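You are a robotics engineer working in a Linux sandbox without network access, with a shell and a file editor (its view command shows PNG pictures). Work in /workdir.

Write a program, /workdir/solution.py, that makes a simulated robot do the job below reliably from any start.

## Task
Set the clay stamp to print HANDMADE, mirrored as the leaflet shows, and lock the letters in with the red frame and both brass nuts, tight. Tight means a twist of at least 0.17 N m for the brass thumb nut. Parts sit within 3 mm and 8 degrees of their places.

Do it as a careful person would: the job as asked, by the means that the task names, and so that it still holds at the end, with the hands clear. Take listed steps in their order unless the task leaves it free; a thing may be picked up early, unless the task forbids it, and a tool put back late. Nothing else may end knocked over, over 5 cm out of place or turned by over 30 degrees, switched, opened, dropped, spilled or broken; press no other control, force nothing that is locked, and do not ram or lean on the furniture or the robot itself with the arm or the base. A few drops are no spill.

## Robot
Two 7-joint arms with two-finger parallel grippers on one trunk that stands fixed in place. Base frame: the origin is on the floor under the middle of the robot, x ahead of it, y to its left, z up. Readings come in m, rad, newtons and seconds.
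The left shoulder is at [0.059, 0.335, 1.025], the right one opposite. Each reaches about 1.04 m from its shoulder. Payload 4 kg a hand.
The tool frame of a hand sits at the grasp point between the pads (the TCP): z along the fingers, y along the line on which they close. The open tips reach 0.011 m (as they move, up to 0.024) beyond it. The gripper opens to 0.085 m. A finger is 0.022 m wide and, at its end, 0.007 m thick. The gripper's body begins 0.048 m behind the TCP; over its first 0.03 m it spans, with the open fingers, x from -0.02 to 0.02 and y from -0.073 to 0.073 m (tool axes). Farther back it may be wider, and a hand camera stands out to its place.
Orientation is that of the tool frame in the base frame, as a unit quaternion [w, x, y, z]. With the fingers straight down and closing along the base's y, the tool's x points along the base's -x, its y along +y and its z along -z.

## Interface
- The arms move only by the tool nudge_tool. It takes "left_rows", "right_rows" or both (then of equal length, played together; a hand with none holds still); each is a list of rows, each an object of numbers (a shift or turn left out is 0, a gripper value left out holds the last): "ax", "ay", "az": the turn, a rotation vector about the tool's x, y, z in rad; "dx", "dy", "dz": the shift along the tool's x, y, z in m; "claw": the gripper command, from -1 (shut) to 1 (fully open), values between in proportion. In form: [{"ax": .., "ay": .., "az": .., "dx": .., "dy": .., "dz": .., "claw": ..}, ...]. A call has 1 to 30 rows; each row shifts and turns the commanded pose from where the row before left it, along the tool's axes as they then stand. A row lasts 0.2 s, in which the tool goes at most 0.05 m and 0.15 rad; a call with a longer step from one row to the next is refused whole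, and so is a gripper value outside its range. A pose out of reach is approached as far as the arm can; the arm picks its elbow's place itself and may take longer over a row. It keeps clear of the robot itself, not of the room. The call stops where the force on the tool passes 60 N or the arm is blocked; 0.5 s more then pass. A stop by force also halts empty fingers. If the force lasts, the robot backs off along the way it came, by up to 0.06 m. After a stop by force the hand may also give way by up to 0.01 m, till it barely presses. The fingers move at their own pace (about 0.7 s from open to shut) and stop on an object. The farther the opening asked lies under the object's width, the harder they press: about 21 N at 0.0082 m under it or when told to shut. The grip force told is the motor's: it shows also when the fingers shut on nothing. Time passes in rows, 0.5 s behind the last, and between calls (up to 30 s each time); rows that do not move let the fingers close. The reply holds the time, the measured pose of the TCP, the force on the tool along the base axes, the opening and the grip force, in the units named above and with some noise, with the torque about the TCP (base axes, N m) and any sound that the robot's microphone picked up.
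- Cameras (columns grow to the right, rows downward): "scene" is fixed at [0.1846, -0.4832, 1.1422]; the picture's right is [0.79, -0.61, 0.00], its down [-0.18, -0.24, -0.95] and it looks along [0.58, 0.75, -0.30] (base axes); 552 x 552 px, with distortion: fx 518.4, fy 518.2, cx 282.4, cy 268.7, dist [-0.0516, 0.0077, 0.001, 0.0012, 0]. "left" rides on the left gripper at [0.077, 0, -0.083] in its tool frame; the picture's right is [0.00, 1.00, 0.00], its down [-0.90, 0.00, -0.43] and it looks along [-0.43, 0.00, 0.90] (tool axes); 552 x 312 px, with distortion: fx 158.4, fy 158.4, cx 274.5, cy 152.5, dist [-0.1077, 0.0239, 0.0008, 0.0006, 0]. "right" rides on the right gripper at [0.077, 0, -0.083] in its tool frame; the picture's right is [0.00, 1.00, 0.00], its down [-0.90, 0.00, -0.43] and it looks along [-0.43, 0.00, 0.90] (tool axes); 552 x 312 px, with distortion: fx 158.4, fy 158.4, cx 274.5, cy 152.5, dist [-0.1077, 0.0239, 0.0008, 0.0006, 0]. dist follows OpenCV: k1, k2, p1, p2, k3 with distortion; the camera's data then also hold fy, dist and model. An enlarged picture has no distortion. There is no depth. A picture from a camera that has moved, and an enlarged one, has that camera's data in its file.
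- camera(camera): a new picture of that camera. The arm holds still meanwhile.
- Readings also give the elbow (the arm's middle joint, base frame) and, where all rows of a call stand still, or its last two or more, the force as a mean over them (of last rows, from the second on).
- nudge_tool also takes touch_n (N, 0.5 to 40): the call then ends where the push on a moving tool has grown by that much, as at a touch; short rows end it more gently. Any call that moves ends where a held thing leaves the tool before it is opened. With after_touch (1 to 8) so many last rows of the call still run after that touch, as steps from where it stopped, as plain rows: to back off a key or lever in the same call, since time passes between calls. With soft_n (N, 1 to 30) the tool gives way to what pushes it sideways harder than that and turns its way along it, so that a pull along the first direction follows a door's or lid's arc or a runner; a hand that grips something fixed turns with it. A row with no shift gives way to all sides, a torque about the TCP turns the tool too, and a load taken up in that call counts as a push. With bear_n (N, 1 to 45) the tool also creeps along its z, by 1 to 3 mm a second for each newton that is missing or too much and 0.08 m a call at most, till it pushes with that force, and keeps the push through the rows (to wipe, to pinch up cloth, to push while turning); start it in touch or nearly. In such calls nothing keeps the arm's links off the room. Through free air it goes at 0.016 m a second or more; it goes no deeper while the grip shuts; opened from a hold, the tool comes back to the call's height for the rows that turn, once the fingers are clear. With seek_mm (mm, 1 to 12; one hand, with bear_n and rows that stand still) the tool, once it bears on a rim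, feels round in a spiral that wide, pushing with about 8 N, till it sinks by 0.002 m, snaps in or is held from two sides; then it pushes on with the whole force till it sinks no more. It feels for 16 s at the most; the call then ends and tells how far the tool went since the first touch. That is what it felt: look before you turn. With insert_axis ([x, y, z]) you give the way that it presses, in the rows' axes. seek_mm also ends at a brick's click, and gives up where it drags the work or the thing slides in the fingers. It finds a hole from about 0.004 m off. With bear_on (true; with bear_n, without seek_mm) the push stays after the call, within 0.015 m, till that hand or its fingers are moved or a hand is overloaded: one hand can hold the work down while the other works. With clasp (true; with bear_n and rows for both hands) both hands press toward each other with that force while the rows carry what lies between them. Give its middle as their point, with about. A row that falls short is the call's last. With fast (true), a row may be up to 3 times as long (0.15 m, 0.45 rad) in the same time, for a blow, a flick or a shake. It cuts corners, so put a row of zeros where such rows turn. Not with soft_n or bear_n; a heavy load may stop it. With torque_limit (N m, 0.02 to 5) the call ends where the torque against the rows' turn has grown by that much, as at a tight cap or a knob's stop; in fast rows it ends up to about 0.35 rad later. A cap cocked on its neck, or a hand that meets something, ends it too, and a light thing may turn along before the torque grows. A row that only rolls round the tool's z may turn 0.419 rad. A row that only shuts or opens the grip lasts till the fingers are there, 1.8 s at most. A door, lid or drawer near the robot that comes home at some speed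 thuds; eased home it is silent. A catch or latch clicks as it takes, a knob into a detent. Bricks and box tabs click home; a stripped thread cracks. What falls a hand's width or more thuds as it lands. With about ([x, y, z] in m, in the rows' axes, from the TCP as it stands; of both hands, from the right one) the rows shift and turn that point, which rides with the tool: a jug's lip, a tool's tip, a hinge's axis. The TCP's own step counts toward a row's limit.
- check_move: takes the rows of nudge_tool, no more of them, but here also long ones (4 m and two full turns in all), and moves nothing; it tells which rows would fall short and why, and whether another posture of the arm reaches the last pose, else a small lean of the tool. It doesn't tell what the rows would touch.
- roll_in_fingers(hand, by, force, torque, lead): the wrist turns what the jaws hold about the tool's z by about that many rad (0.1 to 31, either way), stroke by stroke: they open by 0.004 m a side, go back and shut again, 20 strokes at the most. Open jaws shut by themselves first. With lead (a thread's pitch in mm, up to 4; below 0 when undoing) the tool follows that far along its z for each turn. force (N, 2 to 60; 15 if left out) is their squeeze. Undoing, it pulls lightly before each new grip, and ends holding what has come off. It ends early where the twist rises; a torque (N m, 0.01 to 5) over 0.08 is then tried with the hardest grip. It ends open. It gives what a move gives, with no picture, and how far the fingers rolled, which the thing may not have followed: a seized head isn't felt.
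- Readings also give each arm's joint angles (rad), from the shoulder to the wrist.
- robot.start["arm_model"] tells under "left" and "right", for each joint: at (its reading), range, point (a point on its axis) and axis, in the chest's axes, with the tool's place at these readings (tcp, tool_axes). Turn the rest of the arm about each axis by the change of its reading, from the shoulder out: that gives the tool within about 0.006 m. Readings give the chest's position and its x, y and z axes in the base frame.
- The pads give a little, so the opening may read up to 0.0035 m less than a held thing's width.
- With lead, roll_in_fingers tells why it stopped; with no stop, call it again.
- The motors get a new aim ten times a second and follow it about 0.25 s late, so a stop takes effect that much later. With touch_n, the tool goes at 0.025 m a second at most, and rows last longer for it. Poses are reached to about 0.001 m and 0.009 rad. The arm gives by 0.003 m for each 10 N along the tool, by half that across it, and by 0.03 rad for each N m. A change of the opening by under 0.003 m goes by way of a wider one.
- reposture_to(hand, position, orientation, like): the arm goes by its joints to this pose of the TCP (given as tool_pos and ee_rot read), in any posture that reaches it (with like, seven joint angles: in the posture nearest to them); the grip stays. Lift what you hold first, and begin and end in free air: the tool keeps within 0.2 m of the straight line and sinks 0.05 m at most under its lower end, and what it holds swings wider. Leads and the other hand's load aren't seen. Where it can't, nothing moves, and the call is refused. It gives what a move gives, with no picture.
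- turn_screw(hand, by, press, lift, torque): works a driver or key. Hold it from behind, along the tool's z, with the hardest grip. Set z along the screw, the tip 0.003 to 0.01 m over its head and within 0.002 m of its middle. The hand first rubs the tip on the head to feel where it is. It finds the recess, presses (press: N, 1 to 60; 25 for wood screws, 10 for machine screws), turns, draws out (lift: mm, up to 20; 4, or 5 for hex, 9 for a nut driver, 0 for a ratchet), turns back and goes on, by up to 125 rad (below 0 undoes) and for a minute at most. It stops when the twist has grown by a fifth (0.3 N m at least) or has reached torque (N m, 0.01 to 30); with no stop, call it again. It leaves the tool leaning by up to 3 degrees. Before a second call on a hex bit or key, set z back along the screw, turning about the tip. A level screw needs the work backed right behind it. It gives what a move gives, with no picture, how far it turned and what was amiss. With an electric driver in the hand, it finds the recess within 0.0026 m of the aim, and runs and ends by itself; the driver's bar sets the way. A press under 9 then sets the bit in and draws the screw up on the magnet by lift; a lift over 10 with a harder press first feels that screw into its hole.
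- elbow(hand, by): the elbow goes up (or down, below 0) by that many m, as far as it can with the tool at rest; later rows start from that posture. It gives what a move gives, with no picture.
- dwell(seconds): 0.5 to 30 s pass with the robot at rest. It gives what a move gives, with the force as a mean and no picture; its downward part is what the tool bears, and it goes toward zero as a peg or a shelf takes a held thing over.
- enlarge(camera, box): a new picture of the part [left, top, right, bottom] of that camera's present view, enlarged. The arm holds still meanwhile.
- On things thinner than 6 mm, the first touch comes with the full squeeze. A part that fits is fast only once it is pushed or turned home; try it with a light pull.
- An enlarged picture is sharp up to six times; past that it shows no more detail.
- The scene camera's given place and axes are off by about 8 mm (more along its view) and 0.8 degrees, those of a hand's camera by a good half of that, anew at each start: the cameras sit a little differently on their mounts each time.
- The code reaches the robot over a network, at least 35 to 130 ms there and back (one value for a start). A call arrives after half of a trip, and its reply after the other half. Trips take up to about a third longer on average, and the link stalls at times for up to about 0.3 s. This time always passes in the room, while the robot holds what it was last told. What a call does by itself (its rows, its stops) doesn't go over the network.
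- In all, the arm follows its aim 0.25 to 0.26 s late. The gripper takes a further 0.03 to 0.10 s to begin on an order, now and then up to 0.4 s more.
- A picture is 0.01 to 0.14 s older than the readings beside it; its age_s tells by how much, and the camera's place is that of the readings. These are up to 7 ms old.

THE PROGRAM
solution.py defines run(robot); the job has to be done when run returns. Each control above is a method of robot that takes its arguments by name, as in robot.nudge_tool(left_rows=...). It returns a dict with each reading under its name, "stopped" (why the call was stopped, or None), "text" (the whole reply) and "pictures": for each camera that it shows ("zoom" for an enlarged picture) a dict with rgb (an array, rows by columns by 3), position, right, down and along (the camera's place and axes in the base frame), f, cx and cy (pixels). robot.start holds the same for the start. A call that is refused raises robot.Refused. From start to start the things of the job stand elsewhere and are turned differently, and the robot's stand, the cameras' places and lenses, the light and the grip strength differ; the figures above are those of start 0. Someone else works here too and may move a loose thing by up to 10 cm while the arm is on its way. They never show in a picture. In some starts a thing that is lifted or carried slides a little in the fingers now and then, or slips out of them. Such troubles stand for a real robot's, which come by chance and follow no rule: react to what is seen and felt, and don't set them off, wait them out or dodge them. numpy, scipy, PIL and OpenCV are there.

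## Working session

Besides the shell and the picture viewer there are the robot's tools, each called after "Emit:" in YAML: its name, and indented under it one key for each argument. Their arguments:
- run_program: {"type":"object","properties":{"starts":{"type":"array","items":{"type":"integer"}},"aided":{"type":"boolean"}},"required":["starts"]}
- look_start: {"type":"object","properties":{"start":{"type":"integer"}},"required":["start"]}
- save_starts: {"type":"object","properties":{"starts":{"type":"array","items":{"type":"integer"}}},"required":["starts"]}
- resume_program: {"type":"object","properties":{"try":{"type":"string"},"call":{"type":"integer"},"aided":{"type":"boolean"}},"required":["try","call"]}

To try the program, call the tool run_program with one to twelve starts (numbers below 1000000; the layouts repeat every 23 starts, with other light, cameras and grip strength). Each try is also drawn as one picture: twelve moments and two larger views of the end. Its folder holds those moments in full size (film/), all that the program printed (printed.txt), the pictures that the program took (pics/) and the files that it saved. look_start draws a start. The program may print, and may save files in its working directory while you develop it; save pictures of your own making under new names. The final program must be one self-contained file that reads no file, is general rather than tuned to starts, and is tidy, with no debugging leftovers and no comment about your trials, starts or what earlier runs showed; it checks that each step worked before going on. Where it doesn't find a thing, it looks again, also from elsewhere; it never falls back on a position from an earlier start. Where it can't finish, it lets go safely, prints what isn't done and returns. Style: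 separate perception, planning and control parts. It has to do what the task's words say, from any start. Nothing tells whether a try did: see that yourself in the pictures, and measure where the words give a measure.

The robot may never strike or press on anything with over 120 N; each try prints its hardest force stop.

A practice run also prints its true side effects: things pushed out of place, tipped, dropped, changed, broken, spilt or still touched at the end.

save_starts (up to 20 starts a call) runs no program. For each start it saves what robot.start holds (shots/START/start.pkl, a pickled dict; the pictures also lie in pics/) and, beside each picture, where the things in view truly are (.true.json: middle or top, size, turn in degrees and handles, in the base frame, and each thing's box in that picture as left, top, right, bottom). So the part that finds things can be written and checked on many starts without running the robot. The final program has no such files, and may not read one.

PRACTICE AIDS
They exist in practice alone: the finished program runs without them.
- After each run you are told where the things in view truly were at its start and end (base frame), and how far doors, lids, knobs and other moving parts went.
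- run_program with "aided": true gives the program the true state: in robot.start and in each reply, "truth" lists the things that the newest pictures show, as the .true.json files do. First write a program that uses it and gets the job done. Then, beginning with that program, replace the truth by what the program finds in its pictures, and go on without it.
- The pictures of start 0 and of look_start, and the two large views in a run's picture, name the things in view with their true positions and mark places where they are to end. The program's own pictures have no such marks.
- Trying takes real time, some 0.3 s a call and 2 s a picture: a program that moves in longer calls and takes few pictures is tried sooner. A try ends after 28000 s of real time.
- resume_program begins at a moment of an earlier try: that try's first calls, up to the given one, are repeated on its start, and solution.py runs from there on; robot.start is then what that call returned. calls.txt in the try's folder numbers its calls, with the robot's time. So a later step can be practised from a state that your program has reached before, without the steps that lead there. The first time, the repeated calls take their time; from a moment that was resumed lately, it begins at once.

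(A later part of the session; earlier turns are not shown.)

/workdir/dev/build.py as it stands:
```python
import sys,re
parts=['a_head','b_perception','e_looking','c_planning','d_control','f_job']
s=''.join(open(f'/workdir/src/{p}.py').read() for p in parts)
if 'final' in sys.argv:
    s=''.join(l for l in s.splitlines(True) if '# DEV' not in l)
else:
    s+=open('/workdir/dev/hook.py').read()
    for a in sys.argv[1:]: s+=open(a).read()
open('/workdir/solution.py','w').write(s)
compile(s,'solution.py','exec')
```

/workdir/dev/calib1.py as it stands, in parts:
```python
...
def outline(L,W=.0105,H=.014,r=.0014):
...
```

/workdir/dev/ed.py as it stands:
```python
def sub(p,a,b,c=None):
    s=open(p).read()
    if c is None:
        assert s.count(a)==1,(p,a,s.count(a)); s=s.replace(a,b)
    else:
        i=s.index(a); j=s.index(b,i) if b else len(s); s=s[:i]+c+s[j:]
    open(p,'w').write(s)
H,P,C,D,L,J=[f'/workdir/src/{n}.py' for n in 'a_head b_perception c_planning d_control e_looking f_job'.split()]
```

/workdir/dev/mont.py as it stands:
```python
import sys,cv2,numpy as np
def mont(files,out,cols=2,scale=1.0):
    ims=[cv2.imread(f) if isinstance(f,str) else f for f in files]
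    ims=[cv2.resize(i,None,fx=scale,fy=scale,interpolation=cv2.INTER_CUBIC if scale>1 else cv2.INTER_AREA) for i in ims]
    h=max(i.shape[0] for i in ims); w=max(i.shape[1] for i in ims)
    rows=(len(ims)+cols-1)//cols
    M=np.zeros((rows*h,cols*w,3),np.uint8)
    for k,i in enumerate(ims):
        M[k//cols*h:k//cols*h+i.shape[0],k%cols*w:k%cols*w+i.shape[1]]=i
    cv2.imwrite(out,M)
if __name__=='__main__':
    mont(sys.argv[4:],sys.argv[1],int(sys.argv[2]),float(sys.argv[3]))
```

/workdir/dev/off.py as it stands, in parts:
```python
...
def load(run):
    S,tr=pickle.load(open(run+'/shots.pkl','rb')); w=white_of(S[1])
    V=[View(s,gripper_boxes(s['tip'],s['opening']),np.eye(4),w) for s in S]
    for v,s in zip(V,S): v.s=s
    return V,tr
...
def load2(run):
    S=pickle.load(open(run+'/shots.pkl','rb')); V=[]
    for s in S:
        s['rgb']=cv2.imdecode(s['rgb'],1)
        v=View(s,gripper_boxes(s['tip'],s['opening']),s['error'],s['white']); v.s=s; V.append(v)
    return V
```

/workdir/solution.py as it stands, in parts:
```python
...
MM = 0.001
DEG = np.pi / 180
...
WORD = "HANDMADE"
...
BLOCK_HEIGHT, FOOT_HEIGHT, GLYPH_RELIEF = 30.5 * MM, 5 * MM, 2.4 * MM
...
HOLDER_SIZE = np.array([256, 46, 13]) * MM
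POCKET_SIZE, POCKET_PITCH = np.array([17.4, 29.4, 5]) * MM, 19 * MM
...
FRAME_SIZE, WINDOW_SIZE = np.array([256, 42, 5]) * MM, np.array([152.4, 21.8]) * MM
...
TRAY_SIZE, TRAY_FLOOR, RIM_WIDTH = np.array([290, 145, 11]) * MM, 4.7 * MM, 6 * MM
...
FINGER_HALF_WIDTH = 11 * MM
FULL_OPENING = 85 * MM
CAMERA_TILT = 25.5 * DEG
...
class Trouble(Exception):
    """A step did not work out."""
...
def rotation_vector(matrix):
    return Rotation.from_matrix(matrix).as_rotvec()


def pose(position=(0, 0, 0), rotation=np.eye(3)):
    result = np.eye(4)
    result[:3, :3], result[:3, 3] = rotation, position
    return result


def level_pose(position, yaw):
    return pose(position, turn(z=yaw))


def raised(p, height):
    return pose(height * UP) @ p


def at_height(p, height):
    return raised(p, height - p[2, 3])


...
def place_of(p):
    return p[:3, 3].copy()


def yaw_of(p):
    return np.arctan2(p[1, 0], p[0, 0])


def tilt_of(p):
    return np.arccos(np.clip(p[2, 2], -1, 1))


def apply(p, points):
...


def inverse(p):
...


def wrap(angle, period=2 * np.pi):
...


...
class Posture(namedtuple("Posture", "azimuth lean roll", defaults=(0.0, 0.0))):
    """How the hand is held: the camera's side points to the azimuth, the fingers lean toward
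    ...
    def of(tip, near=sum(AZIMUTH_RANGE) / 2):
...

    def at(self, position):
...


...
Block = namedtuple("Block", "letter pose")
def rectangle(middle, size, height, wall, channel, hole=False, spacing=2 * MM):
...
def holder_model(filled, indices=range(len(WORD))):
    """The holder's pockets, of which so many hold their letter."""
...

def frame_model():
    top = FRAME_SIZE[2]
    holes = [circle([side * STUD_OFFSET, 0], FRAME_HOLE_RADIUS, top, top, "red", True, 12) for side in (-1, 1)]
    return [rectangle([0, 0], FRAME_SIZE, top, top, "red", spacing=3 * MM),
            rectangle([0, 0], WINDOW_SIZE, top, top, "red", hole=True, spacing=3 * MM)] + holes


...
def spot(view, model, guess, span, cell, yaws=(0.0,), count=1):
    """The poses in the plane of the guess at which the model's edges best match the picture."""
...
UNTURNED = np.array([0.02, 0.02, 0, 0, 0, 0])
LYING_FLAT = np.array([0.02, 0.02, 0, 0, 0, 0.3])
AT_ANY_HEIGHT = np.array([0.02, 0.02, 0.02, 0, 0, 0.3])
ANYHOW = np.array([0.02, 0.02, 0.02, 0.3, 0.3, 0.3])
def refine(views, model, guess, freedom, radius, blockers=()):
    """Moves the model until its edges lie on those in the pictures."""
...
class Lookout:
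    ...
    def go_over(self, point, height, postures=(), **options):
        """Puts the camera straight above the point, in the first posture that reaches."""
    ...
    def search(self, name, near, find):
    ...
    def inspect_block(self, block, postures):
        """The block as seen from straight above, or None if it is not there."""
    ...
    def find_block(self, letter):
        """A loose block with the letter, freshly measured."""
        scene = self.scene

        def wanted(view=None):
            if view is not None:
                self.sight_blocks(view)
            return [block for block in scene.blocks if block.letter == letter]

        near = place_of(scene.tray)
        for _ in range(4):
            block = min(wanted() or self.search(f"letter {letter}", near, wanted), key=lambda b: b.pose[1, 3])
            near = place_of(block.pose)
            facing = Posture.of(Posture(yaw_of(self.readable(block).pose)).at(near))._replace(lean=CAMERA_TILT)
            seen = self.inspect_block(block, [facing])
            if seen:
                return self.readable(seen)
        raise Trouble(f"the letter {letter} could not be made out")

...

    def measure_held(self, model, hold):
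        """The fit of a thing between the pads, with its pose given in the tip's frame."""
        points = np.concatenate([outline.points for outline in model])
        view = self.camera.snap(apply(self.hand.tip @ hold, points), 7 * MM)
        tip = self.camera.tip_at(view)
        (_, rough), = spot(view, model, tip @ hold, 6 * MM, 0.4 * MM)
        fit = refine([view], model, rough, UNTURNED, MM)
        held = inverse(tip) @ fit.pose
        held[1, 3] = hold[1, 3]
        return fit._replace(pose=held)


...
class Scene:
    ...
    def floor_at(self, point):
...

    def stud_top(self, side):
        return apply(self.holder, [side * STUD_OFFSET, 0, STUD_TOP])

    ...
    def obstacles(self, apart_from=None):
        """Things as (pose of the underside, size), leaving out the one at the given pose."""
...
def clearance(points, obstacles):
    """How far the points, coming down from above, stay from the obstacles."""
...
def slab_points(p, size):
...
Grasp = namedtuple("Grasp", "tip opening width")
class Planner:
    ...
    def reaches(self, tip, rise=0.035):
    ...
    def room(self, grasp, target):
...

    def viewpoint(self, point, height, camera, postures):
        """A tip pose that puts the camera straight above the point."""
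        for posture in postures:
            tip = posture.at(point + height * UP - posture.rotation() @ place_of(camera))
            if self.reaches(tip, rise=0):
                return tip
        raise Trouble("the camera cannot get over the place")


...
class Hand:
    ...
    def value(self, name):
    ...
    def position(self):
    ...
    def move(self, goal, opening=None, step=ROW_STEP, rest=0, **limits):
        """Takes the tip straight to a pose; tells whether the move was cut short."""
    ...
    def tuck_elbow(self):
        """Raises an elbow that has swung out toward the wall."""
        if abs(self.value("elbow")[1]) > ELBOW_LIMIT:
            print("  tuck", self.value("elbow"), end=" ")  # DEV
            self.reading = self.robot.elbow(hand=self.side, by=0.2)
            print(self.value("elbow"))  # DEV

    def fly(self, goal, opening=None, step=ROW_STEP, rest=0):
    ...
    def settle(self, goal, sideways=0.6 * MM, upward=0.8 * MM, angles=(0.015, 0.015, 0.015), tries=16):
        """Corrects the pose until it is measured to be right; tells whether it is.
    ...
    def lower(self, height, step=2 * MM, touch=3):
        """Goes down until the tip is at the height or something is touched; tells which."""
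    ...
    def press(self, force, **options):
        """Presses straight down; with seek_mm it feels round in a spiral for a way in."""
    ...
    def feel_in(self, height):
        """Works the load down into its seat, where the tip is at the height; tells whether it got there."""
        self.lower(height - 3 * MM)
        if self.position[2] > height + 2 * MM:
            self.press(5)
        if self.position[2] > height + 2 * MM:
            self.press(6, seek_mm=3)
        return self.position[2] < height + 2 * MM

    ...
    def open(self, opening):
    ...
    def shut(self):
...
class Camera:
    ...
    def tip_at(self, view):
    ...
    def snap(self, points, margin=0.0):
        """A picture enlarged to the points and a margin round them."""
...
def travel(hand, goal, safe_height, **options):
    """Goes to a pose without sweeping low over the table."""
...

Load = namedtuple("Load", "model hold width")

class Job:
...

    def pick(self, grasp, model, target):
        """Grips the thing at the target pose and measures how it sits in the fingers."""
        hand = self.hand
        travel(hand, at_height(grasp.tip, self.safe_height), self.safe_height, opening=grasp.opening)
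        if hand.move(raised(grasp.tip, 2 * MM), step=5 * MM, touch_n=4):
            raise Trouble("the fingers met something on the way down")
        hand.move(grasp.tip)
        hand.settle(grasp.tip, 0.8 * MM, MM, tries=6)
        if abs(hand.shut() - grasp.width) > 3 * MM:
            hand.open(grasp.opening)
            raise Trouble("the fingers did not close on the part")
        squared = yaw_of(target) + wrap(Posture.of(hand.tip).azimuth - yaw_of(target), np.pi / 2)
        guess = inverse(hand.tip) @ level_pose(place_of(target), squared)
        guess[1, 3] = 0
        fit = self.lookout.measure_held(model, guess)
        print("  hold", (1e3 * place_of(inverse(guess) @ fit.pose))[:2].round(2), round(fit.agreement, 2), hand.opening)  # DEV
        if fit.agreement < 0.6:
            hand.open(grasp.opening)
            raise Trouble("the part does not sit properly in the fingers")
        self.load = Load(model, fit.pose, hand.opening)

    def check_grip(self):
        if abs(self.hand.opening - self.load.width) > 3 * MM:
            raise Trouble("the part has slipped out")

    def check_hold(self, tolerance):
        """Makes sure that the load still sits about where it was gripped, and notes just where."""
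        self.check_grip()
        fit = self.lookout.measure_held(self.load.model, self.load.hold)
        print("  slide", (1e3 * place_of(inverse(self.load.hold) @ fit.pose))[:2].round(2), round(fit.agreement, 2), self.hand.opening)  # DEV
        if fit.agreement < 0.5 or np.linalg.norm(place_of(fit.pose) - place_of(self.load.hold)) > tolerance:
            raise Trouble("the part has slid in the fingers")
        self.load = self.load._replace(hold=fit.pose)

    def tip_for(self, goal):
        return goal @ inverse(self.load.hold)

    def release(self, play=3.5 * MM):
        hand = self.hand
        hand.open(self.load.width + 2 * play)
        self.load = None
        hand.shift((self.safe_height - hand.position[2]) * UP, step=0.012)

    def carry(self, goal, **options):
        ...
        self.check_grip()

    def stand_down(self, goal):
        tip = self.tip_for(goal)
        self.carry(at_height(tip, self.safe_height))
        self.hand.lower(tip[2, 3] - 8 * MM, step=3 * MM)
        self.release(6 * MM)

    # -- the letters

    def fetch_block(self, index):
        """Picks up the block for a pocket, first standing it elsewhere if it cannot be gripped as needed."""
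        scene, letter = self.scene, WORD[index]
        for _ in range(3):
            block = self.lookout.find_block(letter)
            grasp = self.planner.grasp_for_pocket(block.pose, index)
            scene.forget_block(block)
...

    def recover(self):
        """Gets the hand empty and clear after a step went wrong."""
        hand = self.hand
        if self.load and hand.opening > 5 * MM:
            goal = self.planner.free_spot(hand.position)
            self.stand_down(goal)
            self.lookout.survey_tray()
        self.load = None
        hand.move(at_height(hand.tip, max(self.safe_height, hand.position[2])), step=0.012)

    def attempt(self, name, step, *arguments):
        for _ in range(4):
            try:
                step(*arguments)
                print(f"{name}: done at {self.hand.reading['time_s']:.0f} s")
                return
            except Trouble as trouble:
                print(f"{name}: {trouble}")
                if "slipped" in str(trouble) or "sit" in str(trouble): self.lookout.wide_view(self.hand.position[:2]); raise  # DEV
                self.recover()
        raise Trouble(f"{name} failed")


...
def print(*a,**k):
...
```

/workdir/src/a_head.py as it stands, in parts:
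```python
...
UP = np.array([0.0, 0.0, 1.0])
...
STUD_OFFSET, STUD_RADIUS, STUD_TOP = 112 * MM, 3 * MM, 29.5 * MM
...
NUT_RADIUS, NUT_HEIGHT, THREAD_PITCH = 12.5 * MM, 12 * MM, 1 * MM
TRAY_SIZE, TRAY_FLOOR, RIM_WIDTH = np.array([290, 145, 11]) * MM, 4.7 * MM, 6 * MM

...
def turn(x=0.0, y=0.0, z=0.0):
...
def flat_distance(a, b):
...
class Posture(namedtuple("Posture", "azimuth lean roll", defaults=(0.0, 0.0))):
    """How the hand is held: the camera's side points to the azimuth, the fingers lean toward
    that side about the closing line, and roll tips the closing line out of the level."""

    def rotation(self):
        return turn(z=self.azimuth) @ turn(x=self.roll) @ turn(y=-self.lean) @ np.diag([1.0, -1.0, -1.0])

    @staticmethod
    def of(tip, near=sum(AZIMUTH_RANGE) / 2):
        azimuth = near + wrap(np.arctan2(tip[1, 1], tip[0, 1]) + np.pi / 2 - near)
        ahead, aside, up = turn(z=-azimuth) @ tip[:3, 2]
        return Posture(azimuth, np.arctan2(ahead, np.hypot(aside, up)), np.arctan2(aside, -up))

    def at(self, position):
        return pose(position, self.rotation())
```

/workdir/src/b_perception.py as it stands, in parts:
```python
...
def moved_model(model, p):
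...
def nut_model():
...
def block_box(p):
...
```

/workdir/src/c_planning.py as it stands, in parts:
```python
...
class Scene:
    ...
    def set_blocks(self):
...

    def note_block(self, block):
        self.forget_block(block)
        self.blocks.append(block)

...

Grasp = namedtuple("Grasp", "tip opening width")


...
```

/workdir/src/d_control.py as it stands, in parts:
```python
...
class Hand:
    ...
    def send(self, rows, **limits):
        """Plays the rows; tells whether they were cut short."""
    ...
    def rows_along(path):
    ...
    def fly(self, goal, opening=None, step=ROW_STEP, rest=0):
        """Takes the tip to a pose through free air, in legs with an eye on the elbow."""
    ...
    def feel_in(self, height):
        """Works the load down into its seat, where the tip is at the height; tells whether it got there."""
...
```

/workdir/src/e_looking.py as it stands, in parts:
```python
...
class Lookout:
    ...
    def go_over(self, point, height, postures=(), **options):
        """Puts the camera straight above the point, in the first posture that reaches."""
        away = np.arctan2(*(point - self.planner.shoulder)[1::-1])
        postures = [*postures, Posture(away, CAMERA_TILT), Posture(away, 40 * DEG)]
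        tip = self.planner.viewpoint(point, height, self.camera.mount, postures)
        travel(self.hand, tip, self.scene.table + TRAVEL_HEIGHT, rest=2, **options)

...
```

```bash
cd /workdir; python3 - <<'E'
import sys; sys.path.insert(0,'dev')
from ed import *
sub(D,'''        if self.position[2] > height + 2 * MM:
            self.press(5)''','        return self.position[2] < height','''        for options in ({}, {"seek_mm": 1.5}, {"seek_mm": 3}):
            if self.position[2] > height + 2 * MM:
                self.press(5, **options)
''')
sub(D,'''            print("  tuck", self.value("elbow"), end=" ")  # DEV
''','')
sub(D,'''            print(self.value("elbow"))  # DEV
''','')
sub(P,'def frame_model','''def holder_sides_model():
    return [rectangle([0, 0], HOLDER_SIZE, HOLDER_SIZE[2], 0, "light")]


def frame_model''')
sub(C,'''    def stud_top''','''    def frame_seat(self):
        return self.holder @ pose([0, 0, HOLDER_SIZE[2]])

    def stud_top''')
sub(C,'''    def viewpoint''','''    def frame_grasp(self, frame):
        """A level grasp across the frame's middle with which it can go onto the holder, if there is one."""
        under = min(frame[2, 3] - self.scene.floor_at(place_of(frame)) - MM, 2.5 * MM)
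        for lean in np.arange(0, 26, 2.5) * DEG:
            for way in (frame, frame @ level_pose([0, 0, 0], np.pi)):
                height = FINGER_HALF_WIDTH * np.sin(lean) - under
                grasp = Grasp(way @ Posture(0, lean).at([0, 0, height]), FRAME_SIZE[1] + 10 * MM, FRAME_SIZE[1])
                placed = self.scene.frame_seat() @ inverse(way) @ grasp.tip
                if self.reaches(grasp.tip) and self.reaches(placed, rise=0.05) and self.room(grasp, frame) > 0.5 * MM:
                    return grasp, way
        return None, frame

    def rail_grasp(self, frame, goal):
        """The least tilted grasp on one of the frame's rails with which it can be laid at the goal."""
        rail, middle = (FRAME_SIZE[1] - WINDOW_SIZE[1]) / 2, (FRAME_SIZE[1] + WINDOW_SIZE[1]) / 4
        for roll in np.arange(0, 46, 1.5) * DEG:
            for way in (frame, frame @ level_pose([0, 0, 0], np.pi)):
                for side in (1, -1):
                    tip = way @ Posture(0, 0, side * roll).at([0, -side * middle, FRAME_SIZE[2] / 2]) @ pose([0, 0, 3.5 * MM])
                    grasp = Grasp(tip, 20 * MM, rail * np.cos(roll) + FRAME_SIZE[2] * np.sin(roll))
                    if self.reaches(tip) and self.reaches(goal @ inverse(way) @ tip) and self.room(grasp, frame) > MM:
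                        return grasp, way
        return None, frame

    def free_lane(self):
        """Where the frame can lie across the tray's rims, within easy reach."""
        tray = self.scene.tray
        taller = [(p, size) for p, size in self.scene.obstacles(self.scene.frame)
                  if p[2, 3] + size[2] > tray[2, 3] + TRAY_SIZE[2] + 0.5 * MM]
        lanes = [tray @ level_pose([along, -45 * MM, TRAY_SIZE[2]], np.pi / 2) for along in np.arange(-90, 91, 10) * MM]

        def merit(lane):
            ends = clearance(slab_points(lane, FRAME_SIZE), taller)
            middle = clearance(slab_points(lane, [0.04, 0.09]), taller)
            return min(ends, 0.01) + min(middle, 0.02) + 0.01 * lane[1, 3]

        return max(lanes, key=merit)

    def viewpoint''')
sub(L,'''    def measure_held''','''    def measure_row(self):
        """Measures the holder along its whole length once the letters are in; tells whether it was found."""
        scene, views = self.scene, []
        for along in (0.05, -0.05):
            point = apply(scene.holder, [along, 0, HOLDER_SIZE[2]])
            self.go_over(point, 0.18, [Posture(yaw_of(scene.holder), lean) for lean in (CAMERA_TILT, 35 * DEG)], opening=FULL_OPENING)
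            views.append(self.camera.snap(point, 0.06))
        letters = holder_model(len(WORD))
        (score, rough), = spot(views[0], letters, scene.holder, 6 * MM, 0.5 * MM, np.arange(-2, 2.1, 0.5) * DEG)
        row = refine(views, letters, rough, LYING_FLAT, 1.2 * MM)
        sides = refine(views, holder_sides_model(), row.pose, LYING_FLAT, MM)
        print("  row", round(score, 2), round(row.agreement, 2), round(sides.agreement, 2), sides.count, (1e3 * place_of(inverse(row.pose) @ sides.pose)).round(2), round(1e3 * yaw_of(inverse(row.pose) @ sides.pose), 1))  # DEV
        if row.agreement > 0.5:
            scene.holder = sides.pose if sides.agreement > 0.6 else row.pose
        return row.agreement > 0.5

    def inspect_frame(self, guess):
        """The frame as measured from two places, or None if it is not near the guess."""
        views = []
        for along in (-0.04, 0.04):
            self.go_over(apply(guess, [along, 0, 0]), 0.2, [Posture(0, CAMERA_TILT)], opening=FULL_OPENING)
            views.append(self.camera.snap(slab_points(guess, FRAME_SIZE), 0.012))
        (_, rough), = spot(views[0], frame_model(), guess, 12 * MM, MM, np.arange(-5, 5.1) * DEG)
        fit = refine(views, frame_model(), refine(views, frame_model(), rough, AT_ANY_HEIGHT, 4 * MM).pose, ANYHOW, 2 * MM)
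        print("  frame", place_of(fit.pose).round(4), (rotation_vector(fit.pose[:3, :3]) / DEG).round(2), round(tilt_of(fit.pose) / DEG, 2), round(fit.agreement, 2), fit.count)  # DEV
        return fit.pose if fit.agreement > 0.5 and fit.count > 150 else None

    def find_frame(self):
        """The frame's pose, freshly measured."""
        scene = self.scene
        for _ in range(3):
            if scene.frame is None:
                scene.frame, = self.search("frame", self.PLACES[1], self.sight_frame)
            scene.frame = self.inspect_frame(scene.frame)
            if scene.frame is not None:
                return scene.frame
        raise Trouble("the frame could not be made out")

    def measure_held''')
sub(L,'''    def measure_held''',None,'''    def measure_held(self, model, hold, freedom):
        """The fit of a thing between the pads, with its pose given in the tip's frame."""
        points = np.concatenate([outline.points for outline in model])
        ahead = apply(hold, points)[:, 0] > -0.02
        view = self.camera.snap(apply(self.hand.tip @ hold, points[ahead]), 7 * MM)
        tip = self.camera.tip_at(view)
        (_, rough), = spot(view, model, tip @ hold, 6 * MM, 0.4 * MM, np.arange(-2, 2.1) * DEG if freedom[5] else [0.0])
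        fit = refine([view], model, rough, freedom, MM)
        return fit._replace(pose=inverse(tip) @ fit.pose)
''')
sub(J,'Load = namedtuple("Load", "model hold width")','Load = namedtuple("Load", "model freedom hold width")')
sub(J,'    def pick(','    def check_grip','''    def pick(self, grasp, model, target, freedom=UNTURNED):
        """Grips the thing at the target pose and measures how it sits in the fingers."""
        hand = self.hand
        before = grasp.tip @ pose([0, 0, -0.012]) if abs(Posture.of(grasp.tip).roll) > 3 * DEG else raised(grasp.tip, 0.012)
        travel(hand, at_height(before, self.safe_height), self.safe_height, opening=grasp.opening)
        if hand.move(before, step=5 * MM, touch_n=4) or hand.move(grasp.tip, step=4 * MM, touch_n=4):
            raise Trouble("the fingers met something on the way down")
        hand.settle(grasp.tip, 0.8 * MM, 0.7 * MM, tries=6)
        if abs(hand.shut() - grasp.width) > 3 * MM:
            hand.open(grasp.opening)
            raise Trouble("the fingers did not close on the part")
        squared = wrap(Posture.of(hand.tip).azimuth - yaw_of(target), np.pi / 2)
        guess = inverse(hand.tip) @ target @ level_pose([0, 0, 0], squared)
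        guess[1, 3] = (inverse(grasp.tip) @ target)[1, 3]
        self.load = Load(model, freedom, guess, hand.opening)
        self.check_hold(4 * MM)

''')
sub(J,'        fit = self.lookout.measure_held(self.load.model','    def tip_for','''        load = self.load
        fit = self.lookout.measure_held(load.model, load.hold, load.freedom)
        print("  slide", (1e3 * place_of(inverse(load.hold) @ fit.pose))[:2].round(2), round(1e3 * yaw_of(inverse(load.hold) @ fit.pose), 1), round(fit.agreement, 2), self.hand.opening)  # DEV
        if fit.agreement < 0.5 or np.linalg.norm(place_of(fit.pose) - place_of(load.hold)) > tolerance:
            raise Trouble("the part has slid in the fingers")
        if load.freedom is UNTURNED:
            fit.pose[1, 3] = load.hold[1, 3]
        self.load = load._replace(hold=fit.pose)

''')
sub(J,'''    def stand_down''','''    # -- the letters''','''    def stand_down(self, goal, play=6 * MM):
        tip = self.tip_for(goal)
        self.carry(at_height(tip, self.safe_height))
        self.hand.lower(tip[2, 3] - 8 * MM, step=3 * MM)
        self.release(play)

''')
sub(J,'''    def recover''','''    # -- the frame

    def fetch_frame(self):
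        """Picks up the frame, first bringing it nearer if it cannot be gripped level where it is."""
        scene, lookout, planner = self.scene, self.lookout, self.planner
        for _ in range(3):
            frame = lookout.find_frame()
            frame = level_pose(place_of(frame), yaw_of(frame))
            grasp, way = planner.frame_grasp(frame)
            if grasp:
                while not lookout.measure_row():
                    scene.holder, = lookout.search("holder", place_of(scene.holder), lookout.sight_holder)
                print("  grasp", np.degrees(Posture.of(grasp.tip)).round(1))  # DEV
                return self.pick(grasp, frame_model(), way, LYING_FLAT)
            lane = planner.free_lane()
            grasp, way = planner.rail_grasp(frame, lane)
            if not grasp:
                break
            print("  rail", np.degrees(Posture.of(grasp.tip)).round(1), place_of(lane))  # DEV
            self.pick(grasp, frame_model(), way, LYING_FLAT)
            self.stand_down(lane, 3.5 * MM)
            scene.frame = lane
        raise Trouble("there is no way to grip the frame")

    def fit_frame(self):
        hand, scene = self.hand, self.scene
        self.fetch_frame()
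        letters_top = BLOCK_HEIGHT - POCKET_SIZE[2]
        self.carry(at_height(self.tip_for(scene.frame_seat()), self.safe_height))
        if hand.move(raised(self.tip_for(scene.frame_seat()), letters_top + 4 * MM), step=4 * MM, touch_n=3, rest=2):
            raise Trouble("the frame met something on the way down")
        self.check_hold(2 * MM)
        seated = self.tip_for(scene.frame_seat())
        hand.move(raised(seated, letters_top))
        ok = hand.settle(raised(seated, letters_top), 0.3 * MM, MM, (0.01, 0.01, 0.002))
        self.camera.snap(apply(scene.holder, [[0, 0, 0.035], [0.13, 0, 0.035]]), 0.01)  # DEV
        print("  hover", ok, self.off(scene.frame_seat()))  # DEV
        for _ in range(3):
            hand.lower(seated[2, 3] + 3 * MM, touch=2)
            print("  down", self.off(scene.frame_seat()), hand.value("ft_force"))  # DEV
            if hand.position[2] < seated[2, 3] + 6 * MM:
                break
            self.camera.snap(apply(scene.holder, [[0, 0, 0.035], [0.13, 0, 0.035]]), 0.01)  # DEV
            hand.press(4, seek_mm=1.5)
        else:
            raise Trouble("the frame would not go over the letters")
        self.release(5 * MM)
        self.lookout.inspect_frame(scene.frame_seat())

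    def off(self, goal):  # DEV
        d = inverse(goal) @ self.hand.tip @ self.load.hold  # DEV
        return (1e3 * np.r_[place_of(d), rotation_vector(d[:3, :3])]).round(1)  # DEV

    def recover''')
sub(J,'''    except Trouble as trouble:
        print(f"Not done''','''        job.attempt("frame", job.fit_frame)
    except Trouble as trouble:
        print(f"Not done''')
sub(J,'''                if "slipped" in''','''                self.recover()''','''                if STOP_AT_TROUBLE: raise  # DEV
''')
sub(J,'Load = namedtuple(','STOP_AT_TROUBLE = False  # DEV\nLoad = namedtuple(')
sub(L,'''            seen = self.inspect_block(block, [facing])''','''            seen = self.inspect_block(block, [] if attempt % 2 else [facing])''')
sub(L,'''        for _ in range(4):
            block = min(''','''        for attempt in range(4):
            block = min(''')
E
cat > dev/res.py <<'E'
"""usage: res.py run state_name 'code'  -> builds solution.py resuming from the state; prints call number"""
import sys,pickle,base64,subprocess,re
run,name,code=sys.argv[1:4]
S=pickle.load(open(f'/workdir/runs/{run}/states.pkl','rb'))
st=[s for s in S if s[0].startswith(name)][-1 if name=='end' else 0]
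calls=[l.split() for l in open(f'/workdir/runs/{run}/calls.txt')]
n=[int(c[0]) for c in calls if float(c[1])<=st[1]+0.01][-1]
while n<len(calls) and calls[n][3]=='enlarge': n+=1
tail=f'''
def _main(robot):
    import base64
    global STOP_AT_TROUBLE
    if 'left' not in robot.start.get('pictures',{{}}): robot.start.setdefault('pictures',{{}})['left']=robot.camera(camera='left')['pictures']['left']
    job=Job(robot); scene=job.scene; hand=job.hand; lookout=job.lookout; planner=job.planner; camera=job.camera
    d,camera.mounts,camera.mount_error,camera.white=_pk.loads(base64.b64decode({base64.b64encode(st[2])!r}))
    scene.__dict__.update(d); scene.blocks=[Block(*b) for b in scene.blocks]
'''+''.join('    '+l+'\n' for l in (open(code).read() if code.endswith('.py') else code).split('\n'))
open('/workdir/dev/_tail.py','w').write(tail)
subprocess.run(['python3','/workdir/dev/build.py','/workdir/dev/_tail.py'],check=True)
print('call',n,'of',len(calls),st[:2])
E
python3 dev/res.py 019_start9 end 'STOP_AT_TROUBLE=True
job.attempt("frame",job.fit_frame)'
```

```text
call 254 of 254 ('end', 306.5)
```

Emit:
resume_program:
  try: "019_start9"
  call: 254

```text
start 9: the program ran to its end; ended at 397 s after 67 calls; force stops 0; side effects: none; picture: runs/020_start9/film.png
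truly, at the start (base frame, m): type holder middle [0.751, 0.113, 0.755], turned -82.0 degrees; letter h block middle [0.57, 0.107, 0.76], turned -85.0 degrees; letter a block middle [0.568, 0.157, 0.76], turned -92.0 degrees; letter n block middle [0.626, 0.209, 0.76], turned -86.0 degrees; letter d block middle [0.574, 0.007, 0.76], turned 96.0 degrees; letter m block middle [0.632, 0.059, 0.76], turned -90.0 degrees; letter a block middle [0.634, 0.009, 0.76], turned -83.0 degrees; letter d block middle [0.628, 0.159, 0.76], turned 89.0 degrees; letter e block middle [0.572, 0.057, 0.76], turned -91.0 degrees; clamp frame middle [0.854, 0.105, 0.756], turned -82.0 degrees; brass thumb nut middle [0.65, 0.291, 0.746], turned -103.0 degrees; brass thumb nut middle [0.72, -0.122, 0.746], turned -68.0 degrees; letter t block middle [0.566, 0.207, 0.76], turned -93.0 degrees; letter k block middle [0.63, 0.109, 0.76], turned -84.0 degrees; type tray middle [0.6, 0.108, 0.745], turned -88.0 degrees; brush carton middle [0.64, -0.218, 0.749], turned -2.0 degrees
truly, at the end (base frame, m): type holder middle [0.748, 0.112, 0.755], turned -80.0 degrees; letter h block middle [0.76, 0.047, 0.763], turned -80.0 degrees; letter a block middle [0.744, 0.14, 0.763], turned -80.0 degrees; letter n block middle [0.753, 0.084, 0.763], turned -80.0 degrees; letter d block middle [0.75, 0.103, 0.763], turned -80.0 degrees; letter m block middle [0.747, 0.122, 0.763], turned -80.0 degrees; letter a block middle [0.756, 0.065, 0.763], turned -80.0 degrees; letter d block middle [0.741, 0.159, 0.763], turned -80.0 degrees; letter e block middle [0.737, 0.178, 0.763], turned -80.0 degrees; clamp frame middle [0.748, 0.112, 0.756], turned -80.0 degrees; brass thumb nut middle [0.65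, 0.291, 0.746], turned -103.0 degrees; brass thumb nut middle [0.72, -0.122, 0.746], turned -68.0 degrees; letter k block middle [0.63, 0.109, 0.76], turned -84.0 degrees; type tray middle [0.6, 0.108, 0.745], turned -88.0 degrees; frame rest middle [0.854, 0.105, 0.747], turned -82.0 degrees; letter t block middle [0.566, 0.207, 0.76], turned -93.0 degrees
 elbow 0.1931
```

```bash
cd /workdir; cat runs/020_start9/log.txt; cat > dev/sh.py <<'E'
from off import *
V=load2('runs/'+sys.argv[1]); I=[int(a) for a in sys.argv[3:]] or range(len(V))
c=int(sys.argv[2])
mont([V[i].s['rgb'][...,::-1] for i in I],'pics/m1.png',c,min(1.5,2.8/c))
E
python3 dev/sh.py 020_start9 4
```

```text
   [0 inspect_frame 311.1]
   [1 inspect_frame 312.5]
  frame [0.8542 0.1051 0.7531] [ -0.09  -0.33 -82.21] 0.31 0.98 629
  rail [-82.2  -0.   18. ] [0.55739643 0.06596251 0.75097098]
   [2 measure_held 324.1]
  slide [-0.35  0.42] 1.3 0.98 0.0114
   [3 inspect_frame 340.4]
   [4 inspect_frame 342.0]
  frame [0.5583 0.0652 0.7509] [0.1  0.15 2.23] 0.18 1.0 601
   [5 measure_row 346.8]
   [6 measure_row 348.4]
  row 0.44 0.78 0.96 237 [0.   0.08 0.  ] 2.4
  grasp [2.2 2.5 0. ]
   [7 measure_held 357.9]
  slide [-0.69  0.16] -3.1 0.97 0.042
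   [8 measure_held 366.0]
  slide [-0.16 -0.05] 1.7 0.84 0.042
   [9 fit_frame 376.4]
  hover True [ 0.1 -0.2 25.3 -0.8 -1.2  2.2]
  down [ 0.1 -0.3  9.5 -0.8 -1.2  2.2] [ 0.5  0.1 -1.6]
   [10 fit_frame 379.0]
  press {'seek_mm': 1.5}  it sank and bears again, or is held from two  [-0.0017, -0.0003, -0.0004] 0.7536 [ 0.5 -0.7  0.7]
  down [ 0.4 -1.8  1.9  8.8 -0.5 20.8] [-0.5  0.7 -0.6]
   [11 inspect_frame 395.1]
   [12 inspect_frame 396.7]
  frame [0.7481 0.1114 0.7526] [ -0.34  -0.08 -80.12] 0.33 0.8 507
frame: done at 397 s
```

View /workdir/pics/m1.png

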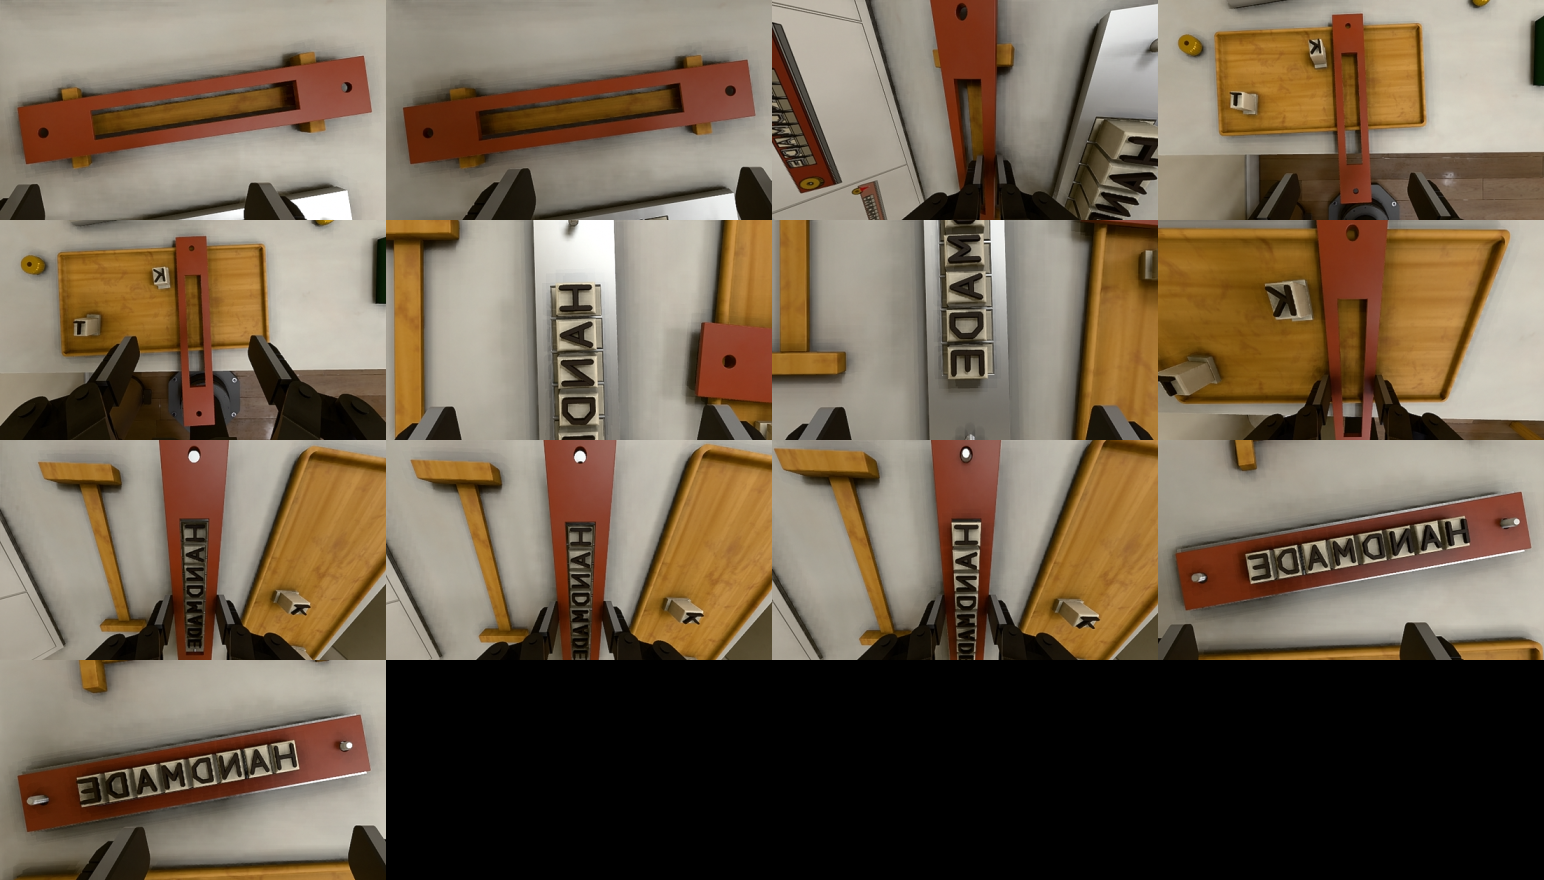

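```bash
cd /workdir; python3 - <<'E'
import sys; sys.path.insert(0,'dev')
from ed import *
sub(H,"TRAY_SIZE, TRAY_FLOOR","NUT_LEAD_IN, TIGHT = 4.5 * MM, 0.17\nTRAY_SIZE, TRAY_FLOOR")
sub(C,'''    def stud_top''','''    def note_block''','''    def nut_seat(self, side):
        return self.frame @ pose([side * STUD_OFFSET, 0, FRAME_SIZE[2]])

''')
sub(C,'''    def viewpoint''','''    @staticmethod
    def nut_tip(nut, azimuth, lean):
        """The tip's pose with the pads on the nut's rim, their lower corners just above its underside."""
        height = 1.5 * MM + FINGER_HALF_WIDTH * np.sin(lean)
        return level_pose(place_of(nut), azimuth) @ Posture(0, lean).at([7 * MM * np.sin(lean), 0, height])

    def nut_grasp(self, nut, seat):
        """A grasp on a loose nut, and the azimuth at which it can then be set on its stud."""
        away, onward = (self.bearing(place_of(p)) for p in (nut, seat))
        for lean in (25 * DEG, 35 * DEG, 45 * DEG):
            for aside in np.array([0, -20, 20, -40, 40, -60, 60, -90, 90]) * DEG:
                grasp = Grasp(self.nut_tip(nut, away + aside, lean), 2 * NUT_RADIUS + 14 * MM, 2 * NUT_RADIUS)
                if self.reaches(grasp.tip) and self.reaches(self.nut_tip(seat, onward, lean)) and self.room(grasp, nut) > 2 * MM:
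                    return grasp, onward
        raise Trouble("there is no way to grip the nut")

    def strokes(self, seat):
        """The least lean with which a nut can be given a good turn, and the azimuths between which."""
        away, steps = self.bearing(place_of(seat)), np.arange(5, 200, 5) * DEG
        for lean in np.arange(0, 46, 5) * DEG:
            def room(way):
                reached = [self.reaches(self.nut_tip(seat, away + way * step, lean), rise=0.012) for step in steps]
                return steps[0] * (reached + [False]).index(False)
            if room(1) + room(-1) >= 105 * DEG:
                return Strokes(lean, away + room(1), away - room(-1))
        raise Trouble("the stud is out of reach")

    def bearing(self, point):
        return np.arctan2(*(point - self.shoulder)[1::-1])

    def viewpoint''')
sub(C,'Grasp = namedtuple("Grasp", "tip opening width")','Grasp = namedtuple("Grasp", "tip opening width")\nStrokes = namedtuple("Strokes", "lean start end")')
sub(L,"away = np.arctan2(*(point - self.planner.shoulder)[1::-1])","away = self.planner.bearing(point)")
sub(L,'''    def measure_held''','''    def find_nut(self, near):
        """The loose nut nearest to a point, freshly measured."""
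        scene = self.scene
        for _ in range(4):
            scene.nuts = scene.nuts or self.search("nut", near, self.sight_nuts)
            scene.nuts.sort(key=lambda nut: flat_distance(place_of(nut), near))
            guess = scene.nuts.pop(0)
            self.go_over(apply(guess, [0, 0, NUT_HEIGHT]), 0.175, opening=0.05)
            view = self.camera.snap(place_of(guess), 0.04)
            (score, rough), = spot(view, nut_model(), guess, 0.015, 0.6 * MM)
            fit = refine([view], nut_model(), rough, UNTURNED, 1.5 * MM)
            print("  nut", place_of(fit.pose).round(4), round(score, 2), round(fit.agreement, 2))  # DEV
            if score > 0.5 and fit.agreement > 0.6:
                return fit.pose
        raise Trouble("the nut could not be made out")

    def measure_frame_end(self, view, side, blockers):
        """Corrects the pose of the fitted frame, and so the holder's, about one of its ends."""
        scene, end = self.scene, pose([side * STUD_OFFSET, 0, 0])
        model = [o._replace(points=o.points[near], normals=o.normals[near])
                 for o in moved_model(frame_model(), inverse(end)) if (near := np.abs(o.points[:, 0]) < 0.06).any()]
        (score, rough), = spot(view, model, scene.frame @ end, 10 * MM, 0.6 * MM, np.arange(-10, 10.1, 2) * DEG)
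        fit = refine([view], model, rough, LYING_FLAT, 1.5 * MM, [*blockers, *map(block_box, scene.set_blocks())])
        print("  end", (1e3 * place_of(inverse(scene.frame @ end) @ fit.pose)).round(1), round(yaw_of(fit.pose) / DEG, 2), round(score, 2), round(fit.agreement, 2), fit.count)  # DEV
        if fit.agreement > 0.6 and fit.count > 30:
            scene.frame = fit.pose @ inverse(end)
            scene.holder = raised(scene.frame, -HOLDER_SIZE[2])
        return fit.agreement > 0.6 and fit.count > 30

    def measure_held''')
sub(D,'''    @staticmethod
    def claw''','''    def swing(self, axis, angle, lead=0.0, step=ROW_TURN, **limits):
        """Turns the hand about an upright axis, rising by the lead for each turn; tells whether it was cut short."""
        start, count = self.tip, int(np.ceil(abs(angle) / step))
        path = [level_pose(axis + lead * part / (2 * np.pi) * UP, part) @ pose(-axis) @ start
                for part in np.linspace(0, angle, count + 1)]
        return self.send(self.rows_along(path), **limits)

    @staticmethod
    def claw''')
sub(J,'''        for _ in range(3):
            hand.lower(seated[2, 3] + 3''','''    def off(self''','''        if not hand.feel_in(seated[2, 3] + 3 * MM):
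            raise Trouble("the frame would not go over the letters")
        print("  end", self.off(scene.frame_seat()))  # DEV
        self.release(5 * MM)
        seat, scene.frame = scene.frame_seat(), self.lookout.inspect_frame(scene.frame_seat())
        if scene.frame is None or abs(scene.frame[2, 3] - seat[2, 3]) > 2.5 * MM or tilt_of(scene.frame) > 1.5 * DEG:
            raise Trouble("the frame does not lie on the holder")
        scene.frame, scene.frame_on = level_pose([*scene.frame[:2, 3], seat[2, 3]], yaw_of(scene.frame)), True

    # -- the nuts

    def look_at_stud(self, side, tip_over):
        hand, scene, lookout = self.hand, self.scene, self.lookout
        for _ in range(3):
            seat = scene.nut_seat(side)
            tip = at_height(tip_over(seat), self.safe_height + 0.01)
            travel(hand, pose([*(place_of(seat) - place_of(tip @ self.camera.mount))[:2], 0]) @ tip, self.safe_height, rest=2)
            blockers = [block_box(hand.tip @ self.load.hold)] if self.load else []
            if lookout.measure_frame_end(self.camera.snap(place_of(seat), 0.04), side, blockers):
                return scene.nut_seat(side)
            found, = lookout.search("frame", place_of(scene.frame), lookout.sight_frame)
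            scene.frame = at_height(found, scene.frame[2, 3])
        raise Trouble("the stud could not be made out")

    def start_nut(self, side):
        """Sets a nut on its stud and gives it a first turn."""
        hand, scene = self.hand, self.scene
        nut = self.lookout.find_nut(place_of(scene.nut_seat(side)))
        grasp, azimuth = self.planner.nut_grasp(nut, scene.nut_seat(side))
        self.pick(grasp, nut_model(), level_pose(place_of(nut), Posture.of(grasp.tip).azimuth))
        seat = self.look_at_stud(side, lambda p: self.tip_for(level_pose(place_of(p), azimuth)))
        top = level_pose([*seat[:2, 3], scene.table + STUD_TOP], azimuth)
        self.check_hold(2 * MM)
        self.carry(at_height(self.tip_for(top), self.safe_height))
        if hand.move(raised(self.tip_for(top), 6 * MM), step=5 * MM, touch_n=4):
            raise Trouble("the nut met something on the way down")
        hand.settle(raised(self.tip_for(top), 5 * MM), 0.4 * MM, MM, tries=6)
        self.camera.snap(place_of(top), 0.02)  # DEV
        if not hand.feel_in(self.tip_for(top)[2, 3] - NUT_LEAD_IN):
            raise Trouble("the nut would not go onto its stud")
        print("  on", self.off(top))  # DEV
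        nut = hand.tip @ self.load.hold
        hand.swing(place_of(nut), -30 * DEG, THREAD_PITCH)
        hand.open(2 * NUT_RADIUS + 11 * MM)
        self.load = None
        return nut

    def run_down(self, nut, seat):
        """Turns the nut stroke by stroke until it resists."""
        hand = self.hand
        strokes = self.planner.strokes(seat)
        print("  strokes", np.degrees(strokes).round())  # DEV
        turned = 0
        while turned < 8 * 2 * np.pi:
            height = max(nut[2, 3] - turned / (2 * np.pi) * THREAD_PITCH, seat[2, 3])
            hand.fly(self.planner.nut_tip(at_height(nut, height), strokes.start, strokes.lean))
            if abs(hand.shut() - 2 * NUT_RADIUS) > 3 * MM:
                raise Trouble("the fingers missed the nut")
            stopped = hand.swing(place_of(nut), strokes.end - strokes.start, THREAD_PITCH, torque_limit=0.1)
            turned += strokes.start - Posture.of(hand.tip).azimuth
            print("  stroke", round(turned / 2 / np.pi, 2), hand.opening, hand.value("ft_force"), hand.value("wrist_torque"), hand.reading["time_s"], hand.reading["stopped"])  # DEV
            if stopped:
                return
            hand.open(2 * NUT_RADIUS + 11 * MM)
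        raise Trouble("the nut turns without getting tight")

    def fit_nut(self, side):
        nut = self.start_nut(side)
        self.run_down(nut, self.scene.nut_seat(side))

''')
E
python3 - <<'E'
import pickle
S=pickle.load(open('/workdir/runs/020_start9/states.pkl','rb')); print([(s[0],s[1]) for s in S]); print(pickle.loads(S[-1][2])[0]['nuts'])
E
tail -2 runs/020_start9/calls.txt; python3 dev/res.py 020_start9 end 'STOP_AT_TROUBLE=True
scene.frame=level_pose([0.7481,0.1114,scene.table+.013],-80.12*DEG); scene.frame_on=True
job.attempt("nut",job.fit_nut,1)'
```

```text
[('frame', 306.6), ('end', 396.7)]
[array([[ 9.99999982e-01, -1.88745475e-04,  0.00000000e+00,
         7.19506156e-01],
       [ 1.88745475e-04,  9.99999982e-01,  0.00000000e+00,
        -1.22142500e-01],
       [ 0.00000000e+00,  0.00000000e+00,  1.00000000e+00,
         7.39970975e-01],
       [ 0.00000000e+00,  0.00000000e+00,  0.00000000e+00,
         1.00000000e+00]])]
320 396.7 s nudge_tool
321 396.8 s enlarge
call 321 of 321 ('end', 396.7)
```

Emit:
resume_program:
  try: "020_start9"
  call: 321

```text
start 9: the program ran to its end; ended at 463 s after 46 calls; force stops 0; side effects: none; picture: runs/021_start9/film.png
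truly, at the start (base frame, m): type holder middle [0.751, 0.113, 0.755], turned -82.0 degrees; letter h block middle [0.57, 0.107, 0.76], turned -85.0 degrees; letter a block middle [0.568, 0.157, 0.76], turned -92.0 degrees; letter n block middle [0.626, 0.209, 0.76], turned -86.0 degrees; letter d block middle [0.574, 0.007, 0.76], turned 96.0 degrees; letter m block middle [0.632, 0.059, 0.76], turned -90.0 degrees; letter a block middle [0.634, 0.009, 0.76], turned -83.0 degrees; letter d block middle [0.628, 0.159, 0.76], turned 89.0 degrees; letter e block middle [0.572, 0.057, 0.76], turned -91.0 degrees; clamp frame middle [0.854, 0.105, 0.756], turned -82.0 degrees; brass thumb nut middle [0.65, 0.291, 0.746], turned -103.0 degrees; brass thumb nut middle [0.72, -0.122, 0.746], turned -68.0 degrees; letter t block middle [0.566, 0.207, 0.76], turned -93.0 degrees; letter k block middle [0.63, 0.109, 0.76], turned -84.0 degrees; type tray middle [0.6, 0.108, 0.745], turned -88.0 degrees; brush carton middle [0.64, -0.218, 0.749], turned -2.0 degrees
truly, at the end (base frame, m): type holder middle [0.75, 0.112, 0.755], turned -81.0 degrees; letter h block middle [0.76, 0.047, 0.763], turned -81.0 degrees; letter a block middle [0.745, 0.141, 0.763], turned -81.0 degrees; letter n block middle [0.754, 0.084, 0.763], turned -81.0 degrees; letter d block middle [0.751, 0.103, 0.763], turned -81.0 degrees; letter m block middle [0.748, 0.122, 0.763], turned -80.0 degrees; letter a block middle [0.757, 0.065, 0.763], turned -81.0 degrees; letter d block middle [0.742, 0.16, 0.763], turned -81.0 degrees; letter e block middle [0.739, 0.178, 0.763], turned -82.0 degrees; clamp frame middle [0.548, 0.063, 0.759], turned 3.0 degrees; brass thumb nut middle [0.65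, 0.291, 0.746], turned -103.0 degrees; brass thumb nut middle [0.439, 0.058, 0.734], turned -101.0 degrees; type tray middle [0.6, 0.108, 0.745], turned -88.0 degrees; letter k block middle [0.63, 0.109, 0.76], turned -84.0 degrees; letter t block middle [0.566, 0.207, 0.76], turned -93.0 degrees; brush carton middle [0.64, -0.218, 0.749], turned -2.0 degrees
truly, parts that move: brown mailer left inner wall turns from 90 (shut) to 0 (open) degrees: 0 at the start, 0 to 0 on the way, 0 at the end; brown mailer left wall top turns from 90 (shut) to 0 (open) degrees: 0 at the start, 0 to 0 on the way, 0 at the end
nut: the fingers missed the nut | Traceback (most recent call last):
  File "solution.py", line 1552, in run
    try: _main(robot)
         ~~~~~^^^^^^^
  File "solution.py", line 1567 | at(side))
    ~~~~~~~~~~~~~^^^^^^^^^^^^^^^^^^^^^^^^^^^^^^^^
  File "solution.py", line 1463, in run_down
    raise Trouble("the fingers missed the nut")
<run_path>.Trouble: the fingers missed the nut
 elbow 0.0657
```

```bash
cd /workdir; cut -c1-220 runs/021_start9/log.txt; python3 dev/sh.py 021_start9 3
```

```text
   [0 find_nut 408.9]
  nut [ 0.7198 -0.122   0.74  ] 0.98 1.0
   [1 measure_held 415.4]
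  slide [ 0.25 -0.43] -0.0 0.61 0.025
   [2 look_at_stud 418.6]
  end [ 7.1 -1.1  0. ] -78.1 0.07 0.01 1
   [3 wide_view 420.5]
   [4 wide_view 423.7]
   [5 wide_view 427.8]
   [6 wide_view 432.0]
   [7 wide_view 436.5]
   [8 look_at_stud 440.3]
  end [-0.7  3.   0. ] -177.71 0.76 1.0 75
   [9 measure_held 440.3]
  slide [-0.43 -0.45] 0.0 0.66 0.0246
   [10 start_nut 446.8]
  on [ 0.4  0.3 -6.8  0.7  3.4 -3.7]
  strokes [   0.  134. -171.]
nut: the fingers missed the nut
Traceback (most recent call last):
  File "solution.py", line 1552, in run
    try: _main(robot)
         ~~~~~^^^^^^^
  File "solution.py", line 1567, in _main
    job.attempt("nut",job.fit_nut,1)
    ~~~~~~~~~~~^^^^^^^^^^^^^^^^^^^^^
  File "solution.py", line 1541, in _att2
    _state(self,name); return _att(self,name,*a)
                              ~~~~^^^^^^^^^^^^^^
  File "solution.py", line 1493, in attempt
    step(*arguments)
    ~~~~^^^^^^^^^^^^
  File "solution.py", line 1474, in fit_nut
    self.run_down(nut, self.scene.nut_seat(side))
    ~~~~~~~~~~~~~^^^^^^^^^^^^^^^^^^^^^^^^^^^^^^^^
  File "solution.py", line 1463, in run_down
    raise Trouble("the fingers missed the nut")
<run_path>.Trouble: the fingers missed the nut
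```

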